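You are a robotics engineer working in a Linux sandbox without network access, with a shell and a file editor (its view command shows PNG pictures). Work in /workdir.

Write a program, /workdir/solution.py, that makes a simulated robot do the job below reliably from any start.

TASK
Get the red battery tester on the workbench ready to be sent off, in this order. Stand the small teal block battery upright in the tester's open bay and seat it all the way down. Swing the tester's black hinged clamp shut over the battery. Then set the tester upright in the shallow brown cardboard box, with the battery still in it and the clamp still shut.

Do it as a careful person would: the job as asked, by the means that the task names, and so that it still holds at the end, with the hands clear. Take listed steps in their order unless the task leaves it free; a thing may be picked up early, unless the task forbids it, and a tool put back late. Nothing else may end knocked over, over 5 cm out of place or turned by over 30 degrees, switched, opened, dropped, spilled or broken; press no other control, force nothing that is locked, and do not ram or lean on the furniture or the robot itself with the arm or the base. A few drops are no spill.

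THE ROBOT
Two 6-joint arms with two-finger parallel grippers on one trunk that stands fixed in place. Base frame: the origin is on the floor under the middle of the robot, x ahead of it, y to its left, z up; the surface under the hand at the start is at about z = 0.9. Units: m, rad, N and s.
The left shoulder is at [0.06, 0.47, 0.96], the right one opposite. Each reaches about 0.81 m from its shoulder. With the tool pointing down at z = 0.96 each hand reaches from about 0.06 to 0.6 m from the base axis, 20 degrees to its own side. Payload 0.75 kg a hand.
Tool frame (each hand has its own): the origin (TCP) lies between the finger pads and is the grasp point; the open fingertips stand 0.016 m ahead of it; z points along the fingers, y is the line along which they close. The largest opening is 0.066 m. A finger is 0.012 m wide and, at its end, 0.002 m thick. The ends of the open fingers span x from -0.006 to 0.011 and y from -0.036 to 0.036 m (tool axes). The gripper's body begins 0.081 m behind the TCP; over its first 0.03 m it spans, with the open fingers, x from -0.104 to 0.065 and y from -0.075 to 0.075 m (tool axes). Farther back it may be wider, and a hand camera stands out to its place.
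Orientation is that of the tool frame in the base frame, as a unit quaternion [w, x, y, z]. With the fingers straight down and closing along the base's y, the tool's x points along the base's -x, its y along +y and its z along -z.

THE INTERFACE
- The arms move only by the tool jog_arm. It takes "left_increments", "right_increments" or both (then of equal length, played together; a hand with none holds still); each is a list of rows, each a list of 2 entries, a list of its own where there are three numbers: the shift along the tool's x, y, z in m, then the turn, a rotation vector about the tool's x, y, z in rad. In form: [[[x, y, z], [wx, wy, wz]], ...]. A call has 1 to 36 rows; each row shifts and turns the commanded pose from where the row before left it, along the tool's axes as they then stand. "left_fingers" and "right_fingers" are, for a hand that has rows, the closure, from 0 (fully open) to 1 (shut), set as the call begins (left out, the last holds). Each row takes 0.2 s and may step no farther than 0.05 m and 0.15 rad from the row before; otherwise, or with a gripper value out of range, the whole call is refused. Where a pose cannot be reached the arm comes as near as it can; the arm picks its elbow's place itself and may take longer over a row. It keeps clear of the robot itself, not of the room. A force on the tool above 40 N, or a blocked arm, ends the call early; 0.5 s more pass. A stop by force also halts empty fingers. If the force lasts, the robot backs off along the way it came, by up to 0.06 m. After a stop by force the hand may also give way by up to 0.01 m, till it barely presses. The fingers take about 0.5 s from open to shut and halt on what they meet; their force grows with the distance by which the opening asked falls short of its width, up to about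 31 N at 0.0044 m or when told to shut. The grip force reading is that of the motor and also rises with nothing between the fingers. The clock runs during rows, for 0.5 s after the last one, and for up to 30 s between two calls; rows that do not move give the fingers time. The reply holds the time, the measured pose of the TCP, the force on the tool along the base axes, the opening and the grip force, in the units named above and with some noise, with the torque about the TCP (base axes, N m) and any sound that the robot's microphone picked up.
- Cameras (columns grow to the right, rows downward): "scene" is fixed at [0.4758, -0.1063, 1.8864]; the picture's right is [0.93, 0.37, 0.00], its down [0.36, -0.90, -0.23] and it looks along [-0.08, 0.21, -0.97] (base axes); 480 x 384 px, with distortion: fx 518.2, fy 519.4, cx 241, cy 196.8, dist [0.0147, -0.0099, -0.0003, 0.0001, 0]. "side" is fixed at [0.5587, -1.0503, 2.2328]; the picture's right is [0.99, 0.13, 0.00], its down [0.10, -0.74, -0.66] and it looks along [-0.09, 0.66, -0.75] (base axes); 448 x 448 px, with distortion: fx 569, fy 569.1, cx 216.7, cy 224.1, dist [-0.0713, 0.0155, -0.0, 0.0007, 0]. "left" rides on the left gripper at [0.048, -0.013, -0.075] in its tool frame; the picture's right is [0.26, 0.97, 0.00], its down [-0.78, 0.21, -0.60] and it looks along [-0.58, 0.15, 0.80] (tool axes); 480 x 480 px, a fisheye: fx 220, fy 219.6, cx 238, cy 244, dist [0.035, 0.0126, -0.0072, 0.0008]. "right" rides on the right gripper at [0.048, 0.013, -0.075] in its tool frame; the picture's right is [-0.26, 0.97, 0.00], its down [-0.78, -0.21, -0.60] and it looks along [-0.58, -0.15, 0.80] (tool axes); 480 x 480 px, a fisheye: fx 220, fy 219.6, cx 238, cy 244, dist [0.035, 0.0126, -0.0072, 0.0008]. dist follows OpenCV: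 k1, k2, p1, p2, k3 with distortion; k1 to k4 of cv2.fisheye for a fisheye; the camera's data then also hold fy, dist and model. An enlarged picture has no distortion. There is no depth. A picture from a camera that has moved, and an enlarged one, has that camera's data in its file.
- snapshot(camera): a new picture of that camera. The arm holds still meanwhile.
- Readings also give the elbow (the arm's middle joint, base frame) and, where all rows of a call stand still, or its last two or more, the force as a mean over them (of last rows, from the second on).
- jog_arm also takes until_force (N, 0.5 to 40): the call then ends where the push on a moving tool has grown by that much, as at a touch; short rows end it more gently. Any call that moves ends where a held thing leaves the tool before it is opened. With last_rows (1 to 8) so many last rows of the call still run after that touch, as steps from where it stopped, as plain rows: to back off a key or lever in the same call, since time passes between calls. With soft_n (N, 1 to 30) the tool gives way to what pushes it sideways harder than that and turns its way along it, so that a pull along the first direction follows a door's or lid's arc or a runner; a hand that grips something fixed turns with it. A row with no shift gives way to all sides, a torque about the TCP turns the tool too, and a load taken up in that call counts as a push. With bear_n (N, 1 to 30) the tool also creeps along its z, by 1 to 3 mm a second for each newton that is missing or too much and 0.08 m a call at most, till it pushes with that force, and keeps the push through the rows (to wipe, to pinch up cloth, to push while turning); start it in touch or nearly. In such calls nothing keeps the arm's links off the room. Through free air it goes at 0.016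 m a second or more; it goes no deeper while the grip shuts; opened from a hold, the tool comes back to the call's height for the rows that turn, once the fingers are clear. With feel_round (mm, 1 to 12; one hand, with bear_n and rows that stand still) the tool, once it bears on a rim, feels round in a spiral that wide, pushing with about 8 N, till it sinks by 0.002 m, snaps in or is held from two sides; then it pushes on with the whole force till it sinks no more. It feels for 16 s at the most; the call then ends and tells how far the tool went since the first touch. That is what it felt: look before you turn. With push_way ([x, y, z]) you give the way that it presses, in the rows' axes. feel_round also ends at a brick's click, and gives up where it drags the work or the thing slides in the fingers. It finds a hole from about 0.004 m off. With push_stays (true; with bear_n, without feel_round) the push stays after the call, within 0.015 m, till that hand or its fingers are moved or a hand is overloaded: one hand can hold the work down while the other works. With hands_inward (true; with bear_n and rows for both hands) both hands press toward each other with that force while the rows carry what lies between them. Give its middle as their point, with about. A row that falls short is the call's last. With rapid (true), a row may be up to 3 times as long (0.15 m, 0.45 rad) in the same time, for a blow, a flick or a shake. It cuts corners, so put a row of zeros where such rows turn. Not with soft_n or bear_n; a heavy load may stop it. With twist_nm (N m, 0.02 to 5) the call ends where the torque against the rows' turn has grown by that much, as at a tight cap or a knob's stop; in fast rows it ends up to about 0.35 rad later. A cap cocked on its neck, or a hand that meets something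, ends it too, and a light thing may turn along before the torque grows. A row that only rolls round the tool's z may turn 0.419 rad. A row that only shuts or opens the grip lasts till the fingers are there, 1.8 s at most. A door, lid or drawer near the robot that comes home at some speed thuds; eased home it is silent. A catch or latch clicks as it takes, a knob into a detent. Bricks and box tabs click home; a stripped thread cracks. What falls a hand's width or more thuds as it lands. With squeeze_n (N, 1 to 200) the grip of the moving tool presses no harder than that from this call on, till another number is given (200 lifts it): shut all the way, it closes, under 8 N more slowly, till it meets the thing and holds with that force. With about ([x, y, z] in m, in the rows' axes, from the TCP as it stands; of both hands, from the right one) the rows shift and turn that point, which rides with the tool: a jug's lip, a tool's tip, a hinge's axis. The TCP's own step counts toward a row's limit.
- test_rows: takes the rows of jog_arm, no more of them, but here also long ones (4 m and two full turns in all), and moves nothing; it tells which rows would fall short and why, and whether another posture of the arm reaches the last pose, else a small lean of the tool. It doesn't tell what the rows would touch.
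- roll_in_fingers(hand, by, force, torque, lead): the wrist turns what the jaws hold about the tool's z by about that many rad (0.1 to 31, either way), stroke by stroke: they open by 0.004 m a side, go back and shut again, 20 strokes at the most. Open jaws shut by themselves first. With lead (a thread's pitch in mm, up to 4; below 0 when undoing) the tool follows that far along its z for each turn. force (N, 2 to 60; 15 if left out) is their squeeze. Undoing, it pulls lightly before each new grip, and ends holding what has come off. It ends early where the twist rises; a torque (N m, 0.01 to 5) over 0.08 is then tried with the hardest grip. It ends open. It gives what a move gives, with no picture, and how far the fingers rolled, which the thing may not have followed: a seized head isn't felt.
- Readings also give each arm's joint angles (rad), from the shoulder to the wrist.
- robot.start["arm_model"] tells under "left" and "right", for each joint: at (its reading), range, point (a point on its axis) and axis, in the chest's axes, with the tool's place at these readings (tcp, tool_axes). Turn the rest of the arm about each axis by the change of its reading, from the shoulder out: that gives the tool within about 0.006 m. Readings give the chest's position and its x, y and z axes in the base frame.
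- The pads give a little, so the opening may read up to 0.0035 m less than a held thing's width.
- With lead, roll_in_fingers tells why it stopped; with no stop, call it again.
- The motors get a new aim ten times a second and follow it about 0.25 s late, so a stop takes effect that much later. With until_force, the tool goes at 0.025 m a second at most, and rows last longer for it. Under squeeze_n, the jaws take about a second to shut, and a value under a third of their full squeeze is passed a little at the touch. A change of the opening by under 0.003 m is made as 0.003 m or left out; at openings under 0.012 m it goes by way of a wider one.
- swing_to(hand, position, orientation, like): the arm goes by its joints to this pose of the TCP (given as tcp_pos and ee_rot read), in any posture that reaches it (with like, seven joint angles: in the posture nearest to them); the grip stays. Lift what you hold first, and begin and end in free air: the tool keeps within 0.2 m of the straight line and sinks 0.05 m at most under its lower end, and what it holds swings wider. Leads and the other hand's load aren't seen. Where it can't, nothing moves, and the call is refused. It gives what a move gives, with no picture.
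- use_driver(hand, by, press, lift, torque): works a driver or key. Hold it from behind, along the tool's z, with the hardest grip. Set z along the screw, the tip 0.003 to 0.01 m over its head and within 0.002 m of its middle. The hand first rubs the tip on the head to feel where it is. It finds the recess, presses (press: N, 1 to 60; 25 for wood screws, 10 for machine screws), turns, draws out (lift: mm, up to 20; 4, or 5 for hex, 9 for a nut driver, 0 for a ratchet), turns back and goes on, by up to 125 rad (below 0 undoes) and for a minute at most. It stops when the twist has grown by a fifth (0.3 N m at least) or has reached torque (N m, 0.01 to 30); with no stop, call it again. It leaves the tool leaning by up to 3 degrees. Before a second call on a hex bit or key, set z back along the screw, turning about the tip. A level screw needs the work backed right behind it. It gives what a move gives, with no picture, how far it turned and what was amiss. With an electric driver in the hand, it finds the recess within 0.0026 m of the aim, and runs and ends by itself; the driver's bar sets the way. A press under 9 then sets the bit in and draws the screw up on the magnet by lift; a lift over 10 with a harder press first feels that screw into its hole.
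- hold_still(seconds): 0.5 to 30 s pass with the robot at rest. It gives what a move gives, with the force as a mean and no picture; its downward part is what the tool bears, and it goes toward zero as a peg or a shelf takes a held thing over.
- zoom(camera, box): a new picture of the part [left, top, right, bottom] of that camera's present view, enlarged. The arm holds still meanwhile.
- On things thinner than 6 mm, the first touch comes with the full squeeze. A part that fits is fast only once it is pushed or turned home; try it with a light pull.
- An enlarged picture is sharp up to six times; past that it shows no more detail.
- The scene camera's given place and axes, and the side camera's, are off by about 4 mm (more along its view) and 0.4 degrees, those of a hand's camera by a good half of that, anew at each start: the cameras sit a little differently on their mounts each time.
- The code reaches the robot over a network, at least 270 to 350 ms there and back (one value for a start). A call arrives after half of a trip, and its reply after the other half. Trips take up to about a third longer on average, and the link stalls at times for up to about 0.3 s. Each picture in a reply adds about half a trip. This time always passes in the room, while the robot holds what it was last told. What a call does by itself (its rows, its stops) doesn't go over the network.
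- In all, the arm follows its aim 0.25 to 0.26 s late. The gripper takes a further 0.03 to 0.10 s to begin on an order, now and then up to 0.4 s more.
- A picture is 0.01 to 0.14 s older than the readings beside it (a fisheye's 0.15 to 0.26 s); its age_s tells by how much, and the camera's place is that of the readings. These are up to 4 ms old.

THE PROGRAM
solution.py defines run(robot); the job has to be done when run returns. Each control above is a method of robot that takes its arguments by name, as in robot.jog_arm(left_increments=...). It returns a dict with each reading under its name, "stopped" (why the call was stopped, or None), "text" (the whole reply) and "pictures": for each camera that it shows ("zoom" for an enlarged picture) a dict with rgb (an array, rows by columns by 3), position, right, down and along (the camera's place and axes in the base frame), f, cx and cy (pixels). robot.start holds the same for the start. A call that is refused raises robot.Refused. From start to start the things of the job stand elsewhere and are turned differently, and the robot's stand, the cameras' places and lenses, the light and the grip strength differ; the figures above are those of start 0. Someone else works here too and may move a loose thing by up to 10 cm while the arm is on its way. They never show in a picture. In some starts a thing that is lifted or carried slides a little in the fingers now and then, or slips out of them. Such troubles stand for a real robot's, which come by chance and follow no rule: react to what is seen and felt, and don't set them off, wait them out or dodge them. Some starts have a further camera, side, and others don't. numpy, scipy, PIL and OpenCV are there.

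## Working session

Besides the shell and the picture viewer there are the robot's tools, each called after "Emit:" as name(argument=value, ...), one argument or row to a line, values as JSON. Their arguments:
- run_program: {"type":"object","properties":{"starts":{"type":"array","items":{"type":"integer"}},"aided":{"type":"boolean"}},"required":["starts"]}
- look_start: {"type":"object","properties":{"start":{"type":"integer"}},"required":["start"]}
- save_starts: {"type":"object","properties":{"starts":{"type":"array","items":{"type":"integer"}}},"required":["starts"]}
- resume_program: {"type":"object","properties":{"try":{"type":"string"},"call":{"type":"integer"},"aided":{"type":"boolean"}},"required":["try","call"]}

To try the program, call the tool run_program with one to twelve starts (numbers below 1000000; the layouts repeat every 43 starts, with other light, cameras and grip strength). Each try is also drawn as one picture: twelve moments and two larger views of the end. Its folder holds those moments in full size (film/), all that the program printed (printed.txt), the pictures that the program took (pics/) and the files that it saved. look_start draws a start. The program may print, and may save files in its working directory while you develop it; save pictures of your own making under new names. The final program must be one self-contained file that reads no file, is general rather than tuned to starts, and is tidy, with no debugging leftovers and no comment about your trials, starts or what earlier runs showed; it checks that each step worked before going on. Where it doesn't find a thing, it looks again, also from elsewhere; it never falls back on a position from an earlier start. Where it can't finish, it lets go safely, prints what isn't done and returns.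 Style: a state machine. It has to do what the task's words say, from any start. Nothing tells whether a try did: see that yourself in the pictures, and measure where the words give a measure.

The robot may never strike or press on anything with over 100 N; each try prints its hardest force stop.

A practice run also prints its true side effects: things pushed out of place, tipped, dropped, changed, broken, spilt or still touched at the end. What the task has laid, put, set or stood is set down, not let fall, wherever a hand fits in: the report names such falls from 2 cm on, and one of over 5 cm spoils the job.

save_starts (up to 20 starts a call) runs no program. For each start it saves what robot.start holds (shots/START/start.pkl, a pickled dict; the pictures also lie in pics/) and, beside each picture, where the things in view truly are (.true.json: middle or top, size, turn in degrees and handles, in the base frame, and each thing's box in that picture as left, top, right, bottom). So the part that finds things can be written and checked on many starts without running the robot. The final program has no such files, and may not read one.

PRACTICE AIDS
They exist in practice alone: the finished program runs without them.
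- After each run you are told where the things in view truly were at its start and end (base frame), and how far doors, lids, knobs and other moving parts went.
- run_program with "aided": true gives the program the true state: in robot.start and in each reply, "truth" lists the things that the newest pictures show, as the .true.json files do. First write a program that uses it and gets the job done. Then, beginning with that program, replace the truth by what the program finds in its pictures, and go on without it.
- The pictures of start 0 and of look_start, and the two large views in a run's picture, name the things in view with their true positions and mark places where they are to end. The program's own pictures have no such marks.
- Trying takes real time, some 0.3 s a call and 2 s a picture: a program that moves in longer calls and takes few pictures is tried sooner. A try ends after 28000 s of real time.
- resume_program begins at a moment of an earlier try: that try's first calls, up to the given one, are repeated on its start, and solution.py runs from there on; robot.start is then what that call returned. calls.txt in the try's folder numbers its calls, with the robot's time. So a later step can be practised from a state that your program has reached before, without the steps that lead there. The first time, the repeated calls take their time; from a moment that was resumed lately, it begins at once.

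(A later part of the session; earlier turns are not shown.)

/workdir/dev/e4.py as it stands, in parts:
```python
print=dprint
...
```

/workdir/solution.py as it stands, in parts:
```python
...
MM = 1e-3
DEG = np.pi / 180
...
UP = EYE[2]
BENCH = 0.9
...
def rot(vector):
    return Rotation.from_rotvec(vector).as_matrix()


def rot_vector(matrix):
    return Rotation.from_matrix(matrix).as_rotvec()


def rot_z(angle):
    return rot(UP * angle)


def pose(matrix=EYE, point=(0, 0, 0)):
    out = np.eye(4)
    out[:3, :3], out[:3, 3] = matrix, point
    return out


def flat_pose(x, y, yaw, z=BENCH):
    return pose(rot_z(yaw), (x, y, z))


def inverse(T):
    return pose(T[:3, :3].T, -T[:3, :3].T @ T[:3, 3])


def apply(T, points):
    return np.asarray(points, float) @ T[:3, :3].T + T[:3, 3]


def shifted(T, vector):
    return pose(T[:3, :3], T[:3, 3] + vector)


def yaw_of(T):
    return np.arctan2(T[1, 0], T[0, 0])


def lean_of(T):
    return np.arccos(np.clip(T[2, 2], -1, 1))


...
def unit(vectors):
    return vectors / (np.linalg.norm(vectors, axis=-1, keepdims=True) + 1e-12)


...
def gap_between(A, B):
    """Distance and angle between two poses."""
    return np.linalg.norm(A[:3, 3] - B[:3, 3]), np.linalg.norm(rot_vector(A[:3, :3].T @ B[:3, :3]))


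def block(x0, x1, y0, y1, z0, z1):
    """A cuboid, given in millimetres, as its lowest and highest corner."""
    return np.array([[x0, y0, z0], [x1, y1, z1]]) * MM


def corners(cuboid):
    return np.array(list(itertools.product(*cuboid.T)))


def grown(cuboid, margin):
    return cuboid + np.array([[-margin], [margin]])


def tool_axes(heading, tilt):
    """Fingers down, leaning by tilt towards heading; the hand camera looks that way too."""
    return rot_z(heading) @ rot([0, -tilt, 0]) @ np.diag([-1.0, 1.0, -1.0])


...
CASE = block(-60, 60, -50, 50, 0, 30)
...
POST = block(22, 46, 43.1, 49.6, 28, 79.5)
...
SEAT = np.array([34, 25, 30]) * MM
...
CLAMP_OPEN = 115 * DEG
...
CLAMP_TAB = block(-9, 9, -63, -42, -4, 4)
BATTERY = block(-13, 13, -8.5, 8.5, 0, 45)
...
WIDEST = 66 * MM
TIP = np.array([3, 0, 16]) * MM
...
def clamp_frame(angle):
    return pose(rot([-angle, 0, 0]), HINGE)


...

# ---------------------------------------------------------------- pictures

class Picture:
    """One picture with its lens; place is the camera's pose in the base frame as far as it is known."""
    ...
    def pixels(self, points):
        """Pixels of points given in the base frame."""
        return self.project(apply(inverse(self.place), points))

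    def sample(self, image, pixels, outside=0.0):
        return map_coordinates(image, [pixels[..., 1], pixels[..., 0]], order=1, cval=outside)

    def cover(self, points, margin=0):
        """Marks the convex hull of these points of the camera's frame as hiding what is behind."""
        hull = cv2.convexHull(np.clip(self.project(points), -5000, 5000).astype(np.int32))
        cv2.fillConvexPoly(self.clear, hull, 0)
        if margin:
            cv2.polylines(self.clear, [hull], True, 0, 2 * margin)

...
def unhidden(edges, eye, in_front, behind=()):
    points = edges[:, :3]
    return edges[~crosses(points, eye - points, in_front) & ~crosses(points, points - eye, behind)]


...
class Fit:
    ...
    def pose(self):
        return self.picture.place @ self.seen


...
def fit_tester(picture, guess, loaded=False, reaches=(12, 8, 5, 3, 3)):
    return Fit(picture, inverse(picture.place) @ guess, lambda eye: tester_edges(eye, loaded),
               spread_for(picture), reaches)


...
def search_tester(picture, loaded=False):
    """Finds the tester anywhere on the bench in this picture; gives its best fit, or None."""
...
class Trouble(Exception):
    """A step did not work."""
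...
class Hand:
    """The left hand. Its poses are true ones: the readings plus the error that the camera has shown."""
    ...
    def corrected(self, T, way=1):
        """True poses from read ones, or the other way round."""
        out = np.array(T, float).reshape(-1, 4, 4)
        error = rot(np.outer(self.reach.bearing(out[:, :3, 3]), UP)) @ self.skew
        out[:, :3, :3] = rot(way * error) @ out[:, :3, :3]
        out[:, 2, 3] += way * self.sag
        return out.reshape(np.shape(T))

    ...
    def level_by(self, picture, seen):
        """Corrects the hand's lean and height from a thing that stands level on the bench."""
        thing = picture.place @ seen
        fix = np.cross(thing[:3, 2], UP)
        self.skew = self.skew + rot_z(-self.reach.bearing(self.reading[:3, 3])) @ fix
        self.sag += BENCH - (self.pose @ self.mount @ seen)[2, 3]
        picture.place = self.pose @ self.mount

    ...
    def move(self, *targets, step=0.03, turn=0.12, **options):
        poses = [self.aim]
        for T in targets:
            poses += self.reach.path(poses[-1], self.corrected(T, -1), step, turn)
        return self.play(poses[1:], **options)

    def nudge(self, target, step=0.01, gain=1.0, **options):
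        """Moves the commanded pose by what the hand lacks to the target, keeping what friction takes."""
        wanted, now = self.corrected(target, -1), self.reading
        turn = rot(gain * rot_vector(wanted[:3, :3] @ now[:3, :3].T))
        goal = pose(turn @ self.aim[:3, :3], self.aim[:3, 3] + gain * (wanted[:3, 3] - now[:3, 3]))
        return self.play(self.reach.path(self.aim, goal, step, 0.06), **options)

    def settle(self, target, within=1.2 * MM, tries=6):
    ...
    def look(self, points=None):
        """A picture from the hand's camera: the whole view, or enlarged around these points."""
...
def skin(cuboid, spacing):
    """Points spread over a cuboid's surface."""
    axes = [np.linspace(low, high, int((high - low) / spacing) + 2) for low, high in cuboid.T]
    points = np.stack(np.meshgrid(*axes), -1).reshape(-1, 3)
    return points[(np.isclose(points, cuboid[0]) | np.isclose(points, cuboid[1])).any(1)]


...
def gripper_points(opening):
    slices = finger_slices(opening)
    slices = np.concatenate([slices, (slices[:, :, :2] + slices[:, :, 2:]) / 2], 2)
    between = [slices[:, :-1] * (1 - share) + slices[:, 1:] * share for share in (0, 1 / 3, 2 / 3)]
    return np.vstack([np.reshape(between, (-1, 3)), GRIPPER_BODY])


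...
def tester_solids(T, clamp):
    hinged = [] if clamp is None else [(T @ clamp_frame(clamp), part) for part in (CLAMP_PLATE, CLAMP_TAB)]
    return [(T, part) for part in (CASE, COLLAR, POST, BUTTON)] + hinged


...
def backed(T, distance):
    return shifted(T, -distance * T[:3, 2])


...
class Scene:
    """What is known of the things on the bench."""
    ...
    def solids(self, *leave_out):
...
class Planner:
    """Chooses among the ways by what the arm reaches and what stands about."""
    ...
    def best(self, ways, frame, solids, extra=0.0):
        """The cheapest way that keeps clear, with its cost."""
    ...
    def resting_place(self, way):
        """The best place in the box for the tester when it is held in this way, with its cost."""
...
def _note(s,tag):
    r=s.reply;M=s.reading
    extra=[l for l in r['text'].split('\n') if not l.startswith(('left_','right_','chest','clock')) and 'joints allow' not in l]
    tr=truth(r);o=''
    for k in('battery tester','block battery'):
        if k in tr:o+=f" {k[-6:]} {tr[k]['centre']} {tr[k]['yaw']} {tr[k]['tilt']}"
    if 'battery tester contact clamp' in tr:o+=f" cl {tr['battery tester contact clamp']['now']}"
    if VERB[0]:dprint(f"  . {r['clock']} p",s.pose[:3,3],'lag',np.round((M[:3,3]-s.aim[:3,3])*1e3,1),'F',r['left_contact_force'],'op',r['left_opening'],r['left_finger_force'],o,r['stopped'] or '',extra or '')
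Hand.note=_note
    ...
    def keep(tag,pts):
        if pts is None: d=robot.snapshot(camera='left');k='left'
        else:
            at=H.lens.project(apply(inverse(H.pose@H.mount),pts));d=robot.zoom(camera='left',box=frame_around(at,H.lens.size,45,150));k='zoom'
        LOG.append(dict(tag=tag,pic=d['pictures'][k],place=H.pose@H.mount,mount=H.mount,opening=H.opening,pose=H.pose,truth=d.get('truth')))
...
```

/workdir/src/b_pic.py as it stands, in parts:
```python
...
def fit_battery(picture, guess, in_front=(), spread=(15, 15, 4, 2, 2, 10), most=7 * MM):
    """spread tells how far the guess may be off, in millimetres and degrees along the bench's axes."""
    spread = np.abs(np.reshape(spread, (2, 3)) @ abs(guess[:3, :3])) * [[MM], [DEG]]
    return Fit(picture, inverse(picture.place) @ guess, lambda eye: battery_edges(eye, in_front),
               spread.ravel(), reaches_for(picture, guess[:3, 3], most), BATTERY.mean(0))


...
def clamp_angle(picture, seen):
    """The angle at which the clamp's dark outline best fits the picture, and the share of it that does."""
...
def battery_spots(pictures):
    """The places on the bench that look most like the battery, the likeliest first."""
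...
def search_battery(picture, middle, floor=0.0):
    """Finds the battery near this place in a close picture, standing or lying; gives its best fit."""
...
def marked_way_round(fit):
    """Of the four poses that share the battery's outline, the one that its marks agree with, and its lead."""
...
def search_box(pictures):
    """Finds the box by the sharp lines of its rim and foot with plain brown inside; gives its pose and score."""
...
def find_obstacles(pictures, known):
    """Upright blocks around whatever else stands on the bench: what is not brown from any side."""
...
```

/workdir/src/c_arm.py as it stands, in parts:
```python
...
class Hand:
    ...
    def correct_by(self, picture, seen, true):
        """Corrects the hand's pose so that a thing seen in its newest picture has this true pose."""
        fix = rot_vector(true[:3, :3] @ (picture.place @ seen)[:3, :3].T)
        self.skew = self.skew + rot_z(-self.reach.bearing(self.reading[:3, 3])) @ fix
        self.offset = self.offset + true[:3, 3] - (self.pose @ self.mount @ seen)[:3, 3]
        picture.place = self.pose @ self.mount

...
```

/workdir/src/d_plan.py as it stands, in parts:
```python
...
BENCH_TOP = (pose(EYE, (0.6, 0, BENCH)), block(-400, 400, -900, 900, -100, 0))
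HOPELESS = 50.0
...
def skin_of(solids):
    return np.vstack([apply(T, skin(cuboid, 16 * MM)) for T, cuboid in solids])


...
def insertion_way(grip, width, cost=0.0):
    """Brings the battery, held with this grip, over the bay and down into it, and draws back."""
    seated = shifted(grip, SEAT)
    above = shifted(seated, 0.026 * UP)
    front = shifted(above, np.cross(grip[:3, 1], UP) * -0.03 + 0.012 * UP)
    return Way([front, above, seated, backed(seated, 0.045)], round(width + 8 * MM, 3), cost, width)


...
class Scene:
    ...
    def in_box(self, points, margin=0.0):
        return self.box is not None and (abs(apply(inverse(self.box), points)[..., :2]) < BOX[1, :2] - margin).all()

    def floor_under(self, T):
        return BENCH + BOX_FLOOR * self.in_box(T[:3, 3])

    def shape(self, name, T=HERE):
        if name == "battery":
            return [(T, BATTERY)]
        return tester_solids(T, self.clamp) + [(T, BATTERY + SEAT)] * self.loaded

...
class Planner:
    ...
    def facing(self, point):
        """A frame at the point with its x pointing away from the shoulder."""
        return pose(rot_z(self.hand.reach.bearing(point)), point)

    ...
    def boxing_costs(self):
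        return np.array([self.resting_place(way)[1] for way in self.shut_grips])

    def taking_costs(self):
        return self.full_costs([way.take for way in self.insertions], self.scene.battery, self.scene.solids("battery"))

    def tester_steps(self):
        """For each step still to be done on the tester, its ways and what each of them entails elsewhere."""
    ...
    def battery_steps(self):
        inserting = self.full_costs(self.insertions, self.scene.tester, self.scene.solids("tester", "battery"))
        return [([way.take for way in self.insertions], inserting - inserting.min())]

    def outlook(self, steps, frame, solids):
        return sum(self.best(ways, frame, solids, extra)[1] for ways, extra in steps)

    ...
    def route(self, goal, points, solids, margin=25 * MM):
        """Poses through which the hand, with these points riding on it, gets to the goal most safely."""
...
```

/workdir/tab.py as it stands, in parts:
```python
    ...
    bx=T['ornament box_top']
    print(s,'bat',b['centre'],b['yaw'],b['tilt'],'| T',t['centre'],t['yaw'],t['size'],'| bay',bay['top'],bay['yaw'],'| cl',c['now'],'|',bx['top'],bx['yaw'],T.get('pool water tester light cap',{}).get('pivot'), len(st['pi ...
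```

```bash
cd /workdir; cat > src/e_job.py <<'EOF'


# ---------------------------------------------------------------- the job

class State(enum.Enum):
    CLEAR_RIGHT_ARM = enum.auto()
    SURVEY = enum.auto()
    INSPECT = enum.auto()
    DECIDE = enum.auto()
    SHIFT = enum.auto()
    TAKE_BATTERY = enum.auto()
    SEAT_BATTERY = enum.auto()
    SHUT_CLAMP = enum.auto()
    TAKE_TESTER = enum.auto()
    BOX_TESTER = enum.auto()
    LET_GO = enum.auto()
    WITHDRAW = enum.auto()
    END = enum.auto()


class Load:
    """The thing in the fingers: how it was gripped, where it stood and its pose in the tool frame."""

    def __init__(self, name, way, origin, held):
        self.name, self.way, self.origin, self.held = name, way, origin, held


class Job:
    """The state machine. Each state is the method of its name and returns the next state."""

    MOST_TROUBLES = 12
    MOST_SHIFTS = 8

    def __init__(self, robot):
        self.robot, self.hand, self.scene = robot, Hand(robot), Scene()
        self.planner = Planner(self.hand, self.scene)
        self.load = self.plan = self.boxed = None
        self.troubles, self.shifts = [], 0

    def run(self):
        state = State.CLEAR_RIGHT_ARM
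        while state is not State.END:
            try:
                state = getattr(self, state.name.lower())()
            except (Trouble, self.robot.Refused) as trouble:
                self.troubles.append(str(trouble))
                print(f"{state.name}: {trouble}")
                state = State.END if state is State.WITHDRAW else State.LET_GO
        print("Not done: " + "; ".join(self.left_to_do()) if self.left_to_do() else "Done.")

    def left_to_do(self):
        steps = (("seating the battery in the bay", self.scene.loaded), ("shutting the clamp", self.scene.shut),
                 ("setting the tester in the box", self.boxed))
        return [step for step, done in steps if not done]

    # ------------------------------------------------------------ states

    def clear_right_arm(self):
        """The left hand does the work, so the right one waits in front of its own shoulder."""
        spot = self.hand.reach.shoulder * [1, -1, 1] + [0.23, 0, 0.21]
        if np.linalg.norm(spot - self.robot.start["right_tcp_pos"]) > 0.08:
            self.robot.swing_to(hand="right", position=spot.tolist(), orientation=[0, 0, 1, 0],
                                like=list(self.robot.start["right_joint angles"]))
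        return State.SURVEY

    def survey(self):
        """Finds the tester, the box, the battery and whatever else stands about."""
        hand, scene = self.hand, self.scene
        self.travel(self.lookout(len(self.troubles)), WIDEST)
        fixed = [self.snapshot(camera) for camera in ("scene", "side") if camera in self.robot.start["pictures"]]
        wide = [hand.look()]
        fits = [search_tester(picture) for picture in fixed + wide]
        fit = max(filter(None, fits), key=lambda found: found.share * min(found.count, 120), default=None)
        if fit is None or fit.share < 0.4:
            raise Trouble("the tester was not found")
        scene.tester, scene.battery = self.upright(fit.pose), None
        self.face(self.planner.tester_views, scene.tester)
        fit = self.see_tester(0.05)
        if fits[0] is not None and fits[0].share > 0.7 and gap_between(fits[0].pose, scene.tester)[0] < 0.03:
            scene.tester = self.upright(fits[0].pose)
            hand.correct_by(fit.picture, fit.seen, scene.tester)
        wide[0].place = hand.corrected(wide[0].reading) @ hand.mount
        wide.append(hand.look())
        self.inspect_here()
        self.face(self.planner.box_views, self.planner.facing(search_box(fixed[:1] + wide)[0][:3, 3]))
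        wide.append(hand.look())
        scene.box, score = search_box(fixed[:1] + wide)
        if score < 0.25:
            raise Trouble("the box was not found")
        scene.tester = self.upright(scene.tester)
        if not scene.loaded:
            self.find_battery(battery_spots(fixed[:1] + wide))
            wide.append(hand.look())
        scene.others = []
        scene.others = find_obstacles(fixed[:1] + wide, scene.solids())
        self.note_boxed()
        return State.DECIDE

    def inspect(self):
        self.face(self.planner.tester_views, self.scene.tester)
        self.inspect_here()
        self.note_boxed()
        if not self.scene.loaded and self.scene.battery is None:
            raise Trouble("the battery is not seated in the bay")
        return State.DECIDE

    def decide(self):
        """Chooses the next step, and first turns or shifts a thing that stands awkwardly for the arm."""
        scene, planner = self.scene, self.planner
        if not self.left_to_do():
            return State.WITHDRAW
        if not scene.loaded and scene.clamp < 100 * DEG:
            raise Trouble("the clamp is not open")
        grips = planner.shut_grips if scene.shut else planner.open_grips
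        if self.plan_shift("tester", grips, planner.tester_steps(), [HERE]):
            return State.SHIFT
        if scene.loaded:
            return State.TAKE_TESTER if scene.shut else State.SHUT_CLAMP
        if self.plan_shift("battery", planner.battery_grips, planner.battery_steps(), [HERE]):
            return State.SHIFT
        return State.TAKE_BATTERY

    def shift(self):
        name, grip, place = self.plan
        self.shifts += 1
        self.take(name, grip)
        self.put(place)
        if name == "tester":
            return State.INSPECT
        self.find_battery([place[:2, 3]])
        return State.DECIDE

    def take_battery(self):
        self.plan = self.choose(self.planner.insertions, self.scene.tester, self.scene.solids("tester", "battery"),
                                self.planner.taking_costs())
        self.take("battery", self.plan.take)
        return State.SEAT_BATTERY

    def seat_battery(self):
        """Steers the battery over the bay by what the hand's camera shows of both, and lowers it home."""
        hand, scene, load = self.hand, self.scene, self.load

        def way():
            return insertion_way(inverse(load.held), load.way.width)

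        self.travel(scene.tester @ way().poses[0])
        self.see_both(0.03)
        for height, within in ((26 * MM, 2.5 * MM), (18 * MM, 1.3 * MM)):
            for _ in range(5):
                target = shifted(scene.tester @ way().poses[2], height * UP)
                if np.linalg.norm((hand.pose - target)[:3, 3] * [1, 1, 0.4]) < within:
                    break
                hand.settle(target, within, 3)
                self.see_both(0.015)
            else:
                raise Trouble("the battery could not be brought over the bay")
        self.lower(scene.tester @ way().poses[2])
        self.release(way().opening)
        scene.battery, scene.loaded = None, True
        return State.INSPECT

    def shut_clamp(self):
        hand, scene = self.hand, self.scene
        way = self.choose(self.planner.pushes, scene.tester, scene.solids("tester"))
        self.travel(scene.tester @ way.poses[0], way.opening)
        self.see_tester(0.03)
        hand.nudge(scene.tester @ way.poses[1])
        hand.settle(scene.tester @ way.poses[1], 2.5 * MM)
        for part in (way.poses[2:5], way.poses[5:-1]):
            hand.nudge(*(scene.tester @ part), step=5 * MM)
        hand.move(shifted(scene.tester @ way.poses[-1], 0.015 * UP))
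        scene.clamp = 0.0
        return State.INSPECT

    def take_tester(self):
        self.take("tester", self.choose(self.planner.shut_grips, self.scene.tester, self.scene.solids("tester"),
                                        self.planner.boxing_costs()))
        return State.BOX_TESTER

    def box_tester(self):
        place, cost = self.planner.resting_place(self.load.way)
        if cost >= HOPELESS:
            raise Trouble("no place in the box is within reach")
        self.put(place)
        return State.INSPECT

    def let_go(self):
        """After trouble: sets down what is still held, where it came from, and draws back."""
        load = self.load
        if load is not None and self.holding() and self.troubles[-3:].count(self.troubles[-1]) < 3:
            self.put(load.origin)
        elif load is not None:
            self.release(load.way.opening)
        return State.SURVEY if len(self.troubles) < self.MOST_TROUBLES else State.WITHDRAW

    def withdraw(self):
        self.travel(self.lookout(0))
        return State.END

    # ------------------------------------------------------------ choosing

    def choose(self, ways, frame, solids, extra=0.0):
        way, cost = self.planner.best(ways, frame, solids, extra)
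        if cost >= HOPELESS:
            raise Trouble("no way to do the step from here")
        return way

    def plan_shift(self, name, grips, steps, rests):
        cost = self.planner.outlook(steps, getattr(self.scene, name), self.scene.solids(name))
        found = self.shifts < self.MOST_SHIFTS and cost > 6 and self.planner.shift(name, grips, steps, rests, cost - 3)
        if found:
            self.plan = (name, *found)
        return bool(found)

    def lookout(self, turn):
        """One of a few poses high over the bench's front edge."""
        bearing = (-0.85, -0.6, -1.05)[turn % 3]
        return pose(tool_axes(bearing + 0.5, 0.2), self.hand.reach.shoulder + rot_z(bearing) @ [0.37, 0, 0.22])

    # ------------------------------------------------------------ seeing

    def snapshot(self, camera):
        return Picture(self.robot.snapshot(camera=camera)["pictures"][camera])

    def upright(self, T):
        return flat_pose(*T[:2, 3], yaw_of(T), self.scene.floor_under(T))

    def face(self, ways, frame):
        self.travel(frame @ self.planner.best(ways, frame, self.scene.solids())[0].poses[0], WIDEST)

    def on_tester(self):
        """What may hide the tester's edges, in its frame."""
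        return self.scene.shape("tester")[4:]

    def see_tester(self, may_move, picture=None, in_front=()):
        """Measures the standing tester with the hand's camera, and the hand's lean by it."""
        scene = self.scene
        picture = picture or self.hand.look(apply(scene.tester, np.vstack([corners(CASE), corners(POST)])))
        in_front = self.on_tester() + list(in_front)
        fit = fit_tester(picture, scene.tester, in_front)
        if fit.share < 0.75:
            fit = max(filter(None, (fit, search_tester(picture, in_front))), key=lambda found: found.share)
        if fit.share < 0.58 or fit.count < 50 or lean_of(fit.pose) > 10 * DEG:
            raise Trouble("the tester is not seen standing where it was")
        distance, angle = gap_between(self.upright(fit.pose), scene.tester)
        self.hand.level_by(picture, fit.seen, scene.floor_under(fit.pose))
        scene.tester = self.upright(fit.pose)
        if distance > may_move or angle > may_move / 0.1:
            raise Trouble("the tester has moved")
        return fit

    def inspect_here(self):
        """Measures the clamp's angle and whether the battery stands on the floor of the bay."""
        scene = self.scene
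        sweep = [apply(clamp_frame(angle), corners(CLAMP_TAB)) for angle in (0, 1, CLAMP_OPEN)]
        picture = self.hand.look(apply(scene.tester, np.vstack([corners(CASE)] + sweep)))
        fit = self.see_tester(0.06, picture)
        angle, agreement = clamp_angle(picture, fit.seen)
        if agreement < 0.35:
            raise Trouble("the clamp is not seen well")
        scene.clamp = max(angle, 0.0)
        seat = shifted(HERE, SEAT)
        in_front = [(inverse(seat) @ T, part) for T, part in tester_solids(HERE, angle)]
        points = unhidden(skin(BATTERY + [[0, 0, 0.016], [0, 0, 0]], 3 * MM), inverse(fit.seen @ seat)[:3, 3], in_front)
        teal = picture.sample(picture.teal().astype(float), picture.pixels(apply(scene.tester @ seat, points)))
        scene.loaded = bool(teal.sum() > 0.25 * len(points))
        if scene.loaded and not scene.shut:
            battery = fit_battery(picture, scene.tester @ seat, in_front, (3, 3, 8, 5, 5, 8))
            standing = inverse(scene.tester @ seat) @ battery.pose
            if battery.share < 0.5 or standing[2, 3] > 4 * MM or lean_of(standing) > 10 * DEG:
                raise Trouble("the battery is not seated")

    def note_boxed(self):
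        self.boxed = self.scene.in_box(apply(self.scene.tester, corners(CASE)), -3 * MM)

    def find_battery(self, spots):
        """Looks closely at these places until the battery is found and its plus side told."""
        scene = self.scene
        for spot in list(spots)[:3]:
            scene.battery = flat_pose(*spot, 0)
            frame = self.planner.facing(np.array([*spot, BENCH + 0.02]))
            for turn in (0, 1, -1):
                self.face(self.planner.battery_views, frame @ pose(rot_z(turn)))
                picture = self.hand.look(apply(frame, corners(block(-40, 40, -40, 40, -20, 30))))
                fit = search_battery(picture, spot, scene.floor_under(frame) - BENCH)
                if fit.share < 0.65 or fit.count < 40:
                    break
                found, lead = marked_way_round(fit)
                scene.battery = self.at_rest(found)
                if lead > 0.4 or turn < 0:
                    return
        scene.battery = None
        raise Trouble("the battery was not found")

    def at_rest(self, T):
        """The nearest pose in which the battery rests on one of its faces."""
        up = T[2, :3] * (abs(T[2, :3]) == abs(T[2, :3]).max())
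        axes = rot(np.cross(T[:3, :3] @ unit(up), UP)) @ T[:3, :3]
        T = pose(axes, apply(T, BATTERY.mean(0)) - axes @ BATTERY.mean(0))
        return shifted(T, (self.scene.floor_under(T) - apply(T, corners(BATTERY))[:, 2].min()) * UP)

    def see_battery(self, may_move):
        hand, scene = self.hand, self.scene
        picture = hand.look(apply(scene.battery, corners(grown(BATTERY, 6 * MM))))
        fit = fit_battery(picture, scene.battery, most=12 * MM)
        if fit.share < 0.65 or fit.count < 30 or gap_between(fit.pose, scene.battery)[0] > may_move:
            raise Trouble("the battery is not seen where it was")
        scene.battery = self.at_rest(fit.pose)
        hand.offset[2] += scene.battery[2, 3] - fit.pose[2, 3]

    def see_load(self, picture=None):
        """Measures how the thing sits in the fingers."""
        hand, load = self.hand, self.load
        guess = hand.pose @ load.held
        picture = picture or hand.look(apply(guess, corners(CASE if load.name == "tester" else BATTERY)))
        if load.name == "tester":
            fit = fit_tester(picture, guess, self.on_tester())
        else:
            fit = fit_battery(picture, guess, spread=(4, 4, 4, 5, 5, 3))
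        if not self.holding() or fit.share < 0.5 or fit.count < 20:
            raise Trouble(f"the {load.name} does not sit right in the fingers")
        load.held = inverse(hand.pose) @ fit.pose

    def see_both(self, may_move):
        """Measures the held battery and the tester in one picture."""
        hand, scene = self.hand, self.scene
        battery = hand.pose @ self.load.held
        picture = hand.look(np.vstack([apply(battery, corners(BATTERY)), apply(scene.tester, corners(CASE))]))
        self.see_load(picture)
        picture.cover(apply(inverse(hand.mount) @ self.load.held, corners(grown(BATTERY, 2 * MM))))
        self.see_tester(may_move, picture)

    # ------------------------------------------------------------ moving

    def holding(self):
        return abs(self.hand.opening - self.load.way.width) < 6 * MM and self.hand.reply["left_finger_force"] > 8

    def travel(self, goal, opening=None):
        hand, load = self.hand, self.load
        points = gripper_points(round(max(hand.opening, opening or 0), 3))
        if load is None:
            hand.move(*self.planner.route(goal, points, self.scene.solids() + [BENCH_TOP]), opening=opening)
            return
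        points = np.vstack([points, skin_of(self.scene.shape(load.name, load.held))])
        for T in self.planner.route(goal, points, self.scene.solids(load.name) + [BENCH_TOP]):
            if gap_between(hand.pose, T)[0] > 4 * MM:
                hand.move(T, step=0.02)
                hand.settle(T, 3 * MM, 2)

    def take(self, name, way):
        """Steers the fingers round the thing by sight, grips it and lifts it a little."""
        hand, scene = self.hand, self.scene
        see = self.see_tester if name == "tester" else self.see_battery
        self.travel(getattr(scene, name) @ way.poses[0], way.opening)
        for T, may_move in zip(way.poses[1:], (0.03, 0.01)):
            see(may_move)
            hand.nudge(getattr(scene, name) @ T)
            arrived = hand.settle(getattr(scene, name) @ T)
        if not arrived:
            raise Trouble(f"the fingers did not get round the {name}")
        hand.grip(0.0)
        origin = getattr(scene, name)
        self.load = Load(name, way, origin, inverse(hand.pose) @ origin)
        self.see_load()
        lifted = shifted(hand.pose, 0.02 * UP)
        hand.move(lifted, step=0.01)
        hand.settle(lifted, 4 * MM, 2)
        self.see_load()

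    def put(self, place):
        """Carries the load over the place, sets it down and lets go."""
        load = self.load
        self.travel(shifted(place, 0.02 * UP) @ inverse(load.held))
        self.see_load()
        self.hand.settle(shifted(place, 0.01 * UP) @ inverse(load.held), 2.5 * MM)
        self.lower(place @ inverse(load.held))
        setattr(self.scene, load.name, place)
        self.release(load.way.opening)

    def lower(self, target):
        """Lowers the hand to the target and a little more, so that the load bears on what is under it."""
        hand = self.hand
        hand.nudge(target, step=4 * MM)
        for _ in range(3):
            before = hand.pose[2, 3]
            hand.nudge(pose(target[:3, :3], [*target[:2, 3], before - 4 * MM]), step=3 * MM)
            if before - hand.pose[2, 3] < MM and hand.pose[2, 3] < target[2, 3] + 2 * MM:
                break
        if hand.pose[2, 3] > target[2, 3] + 5 * MM:
            raise Trouble(f"the {self.load.name} does not go all the way down")

    def release(self, opening):
        hand = self.hand
        self.load = None
        hand.grip(opening)
        hand.move(shifted(backed(hand.pose, 0.05), 0.01 * UP), step=0.01)


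def run(robot):
    Job(robot).run()
EOF
cat > dev/dbg.py <<'EOF'


import pickle,builtins,time,traceback
np.set_printoptions(precision=4,suppress=True,linewidth=200)
_F=open('dbg.txt','w')
def dprint(*a): builtins.print(*a,file=_F,flush=True)
LOG=[];J=[None];TR={}
def truth(r): return {t['name']+('_top' if 'top' in t else ''):t for t in r.get('truth',[])}
def nm(w):
    if w is None:return '--'
    T=w.poses[-1];return f"h{np.arctan2(-T[0,1],T[1,1])/DEG:.0f}t{np.arctan2(-T[2,0],-T[2,2])/DEG:.0f}"
def pl(T):return 'None' if T is None else f"({T[0,3]*1e3:.0f},{T[1,3]*1e3:.0f},{T[2,3]*1e3-900:.1f} y{yaw_of(T)/DEG:.0f} l{lean_of(T)/DEG:.1f})"
def v(a,k=1,n=0):return '['+' '.join(f"{x*k:.{n}f}" for x in a)+']'
class Proxy:
    def __init__(s,r): s.r=r;s.start=r.start;s.Refused=r.Refused;s.n=0
    def __getattr__(s,k):
        def f(**kw):
            r=getattr(s.r,k)(**kw);s.n+=1;TR.update(truth(r))
            if k in('jog_arm','swing_to'):
                H=J[0].hand;old=H.reply;H.reply=r;M=H.reading;P=H.pose;H.reply=old
                extra=[l for l in r['text'].split('\n') if not l.startswith(('left_','right_','chest','clock')) and 'joints allow' not in l];o=''
                tr=truth(r)
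                for q in('battery tester','block battery'):
                    if q in tr:o+=f" {q[-6]}{v(np.array(tr[q]['centre'])-[0,0,.9],1e3)}{tr[q]['yaw']:.0f}/{tr[q]['tilt']}"
                if 'battery tester contact clamp' in tr:o+=f" cl{tr['battery tester contact clamp']['now']:.0f}"
                dprint(f"   .{s.n} t{r['clock']:.0f} n{len(kw.get('left_increments',[]))} p{v(P[:3,3]-[0,0,.9],1e3)} lag{v(M[:3,3]-H.aim[:3,3],1e3)} F{v(r['left_contact_force'])} op{r['left_opening']*1e3:.0f}/{r['left_finger_force']:.0f}{o}",r['stopped'] or '',extra or '')
            else: s.last=(s.n,list(r['pictures'].values())[0])
            return r
        return f
_pi=Picture.__init__
def _pinit(s,d):
    _pi(s,d);s.data=d;s.n=J[0].robot.n if J[0] else 0
Picture.__init__=_pinit
def snap(p):return dict(n=p.n,pic={k:x for k,x in p.data.items()},place=p.place.copy(),clear=np.packbits(p.clear),on_hand=p.on_hand,truth=dict(TR))
def wrapf(name,show,keep=None):
    f=globals()[name]
    def g(*a,**k):
        r=f(*a,**k)
        if sys._getframe(1).f_code.co_name not in('<genexpr>','<listcomp>','search_tester','search_battery') or name.startswith('search'):
            dprint('  ',name,show(r,*a));LOG.append((name,keep(r,*a) if keep else None))
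        return r
    globals()[name]=g
import sys
_sf=lambda r,p,*a:'None' if r is None else f"#{p.n} {r.share:.2f} {r.count} {pl(r.pose)}"
_kf=lambda r,p,*a:dict(p=snap(p),seen=r and r.seen,share=r and r.share,args=a,mount=J[0].hand.mount,opening=J[0].hand.opening)
for _n in('fit_tester','fit_battery','search_tester','search_battery'):wrapf(_n,_sf,_kf)
wrapf('clamp_angle',lambda r,*a:f"{r[0]/DEG:.0f} {r[1]:.2f}",lambda r,p,seen:dict(p=snap(p),seen=seen,r=r))
wrapf('marked_way_round',lambda r,*a:f"{pl(r[0])} {r[1]:.2f}")
wrapf('search_box',lambda r,*a:f"{pl(r[0])} {r[1]:.2f}",lambda r,ps,*a:dict(ps=[snap(p) for p in ps],r=r))
wrapf('find_obstacles',lambda r,*a:' '.join(v([*T[:2,3],*c[1]],1e3) for T,c in r),lambda r,ps,known:dict(ps=[snap(p) for p in ps],r=r,known=known))
def wrapm(cls,name,before=None,after=None):
    f=getattr(cls,name)
    def g(s,*a,**k):
        if before:dprint(before(s,*a))
        try:r=f(s,*a,**k)
        except Trouble as t:
            if before and name.upper() in State.__members__:dprint('!!!',t)
            raise
        if after:dprint(after(s,r,*a))
        return r
    setattr(cls,name,g)
for _s in State:
    if _s.name!='END':wrapm(Job,_s.name.lower(),lambda s,n=_s.name:f"== {n} T{pl(s.scene.tester)} B{pl(s.scene.battery)} cl{s.scene.clamp/DEG:.0f} loaded{s.scene.loaded} skew{v(s.hand.skew,1/DEG,1)} off{v(s.hand.offset,1e3)}")
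wrapm(Job,'take',lambda s,n,w:f" take {n} {nm(w)}")
wrapm(Job,'put',lambda s,p:f" put {pl(p)}")
wrapm(Job,'lower',lambda s,p:f" lower {pl(p)}")
wrapm(Job,'choose',None,lambda s,r,*a:f" choose {nm(r)}")
wrapm(Job,'see_load',None,lambda s,r,*a:f"   tip in load {v(apply(inverse(s.load.held),TIP),1e3,1)} turn {v(rot_vector((s.load.way.poses[-1]@s.load.held)[:3,:3]),1/DEG)}")
wrapm(Job,'see_both',None,lambda s,r,*a:f"   foot in bay {pl(shifted(inverse(s.scene.tester)@s.hand.pose@s.load.held,-SEAT+[0,0,.9]))}")
def run(robot):
    J[0]=Job(Proxy(robot))
    try:J[0].run()
    except Exception:
        dprint(traceback.format_exc());raise
    finally:pickle.dump(LOG,open('log.pkl','wb'))
EOF
cat > mk.sh <<'EOF'
#!/bin/sh
cd /workdir
if [ "$1" = final ]; then cat src/[a-e]_*.py > solution.py; else cat src/[a-e]_*.py dev/dbg.py > solution.py; fi
python3 -m py_compile solution.py && echo built
EOF
chmod +x mk.sh; ./mk.sh; sed -i 's/\[a-d\]_/[a-e]_/' dev/common.py
```

```text
built
```

Emit:
run_program(
  starts=[3],
  aided=true,
)

```text
start 3: the program ran to its end; ended at 284 s after 199 calls; force stops 0; side effects: none; picture: runs/010_start3/film.png
truly, at the start (base frame, m): block battery middle [0.39, 0.203, 0.924], turned 133.0 degrees; battery tester bay top [0.554, 0.16, 0.93], turned -174.0 degrees; battery tester contact clamp middle [0.594, 0.164, 1.016], turned to 115.0 degrees (shut 0.0, open 115.0); battery tester middle [0.526, 0.191, 0.939], turned -84.0 degrees; ornament box top [0.5, -0.05, 0.904], turned -180.0 degrees; empty can middle [0.4, -0.45, 0.961], turned -90.0 degrees; battery tester test button middle [0.508, 0.155, 0.938], slid to -0.0 (shut 0.0, open 0.004); pool water tester read button middle [0.537, 0.45, 0.943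], slid to -0.0 (shut 0.0, open 0.004); ornament box middle [0.5, -0.05, 0.93], turned -180.0 degrees
truly, at the end (base frame, m): block battery middle [0.363, -0.034, 0.958], turned 179.0 degrees; battery tester bay top [0.362, -0.036, 0.934], turned 89.0 degrees; battery tester contact clamp middle [0.362, -0.031, 0.988], turned to 1.0 degrees (shut 0.0, open 115.0); battery tester middle [0.397, -0.011, 0.943], turned 179.0 degrees; ornament box top [0.498, -0.059, 0.904], turned -180.0 degrees; empty can middle [0.4, -0.45, 0.961], turned -90.0 degrees; battery tester test button middle [0.363, 0.011, 0.942], slid to -0.0 (shut 0.0, open 0.004); ornament box middle [0.498, -0.059, 0.93], turned -180.0 degrees; pool water tester read button middle [0.537, 0.45, 0.943], slid to -0.0 (shut 0.0, open 0.004)
truly, parts that move: battery tester contact clamp turns from 0 (shut) to 115 (open) degrees: 115 at the start, 1 to 115 on the way, 1 at the end; battery tester test button slides from 0 (shut) to 4 (open) mm: -0 at the start, -0 to -0 on the way, -0 at the end; pool water tester read button slides from 0 (shut) to 4 (open) mm: -0 at the start, -0 to -0 on the way, -0 at the end; pool water tester light cap turns from 0 (shut) to 110 (open) degrees: -0 at the start, -0 to -0 on the way, -0 at the end; battery drawer slides from 0 (shut) to 400 (open) mm: 0 at the start, 0 to 0 on the way, 0 at the end; pool test drawer slides from 0 (shut) to 400 (open) mm: 0 at the start, 0 to 0 on the way, 0 at the end; date label printer power switch turns from 0 (shut) to 36 (open) degrees: -0 at the start, -0 to -0 on the way, -0 at the end
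INSPECT: the clamp is not seen well
SURVEY: the battery was not found
BOX_TESTER: the tester does not go all the way down
SURVEY: the battery was not found
INSPECT: the clamp is not seen well
SURVEY: the clamp is not seen well
Done.
```

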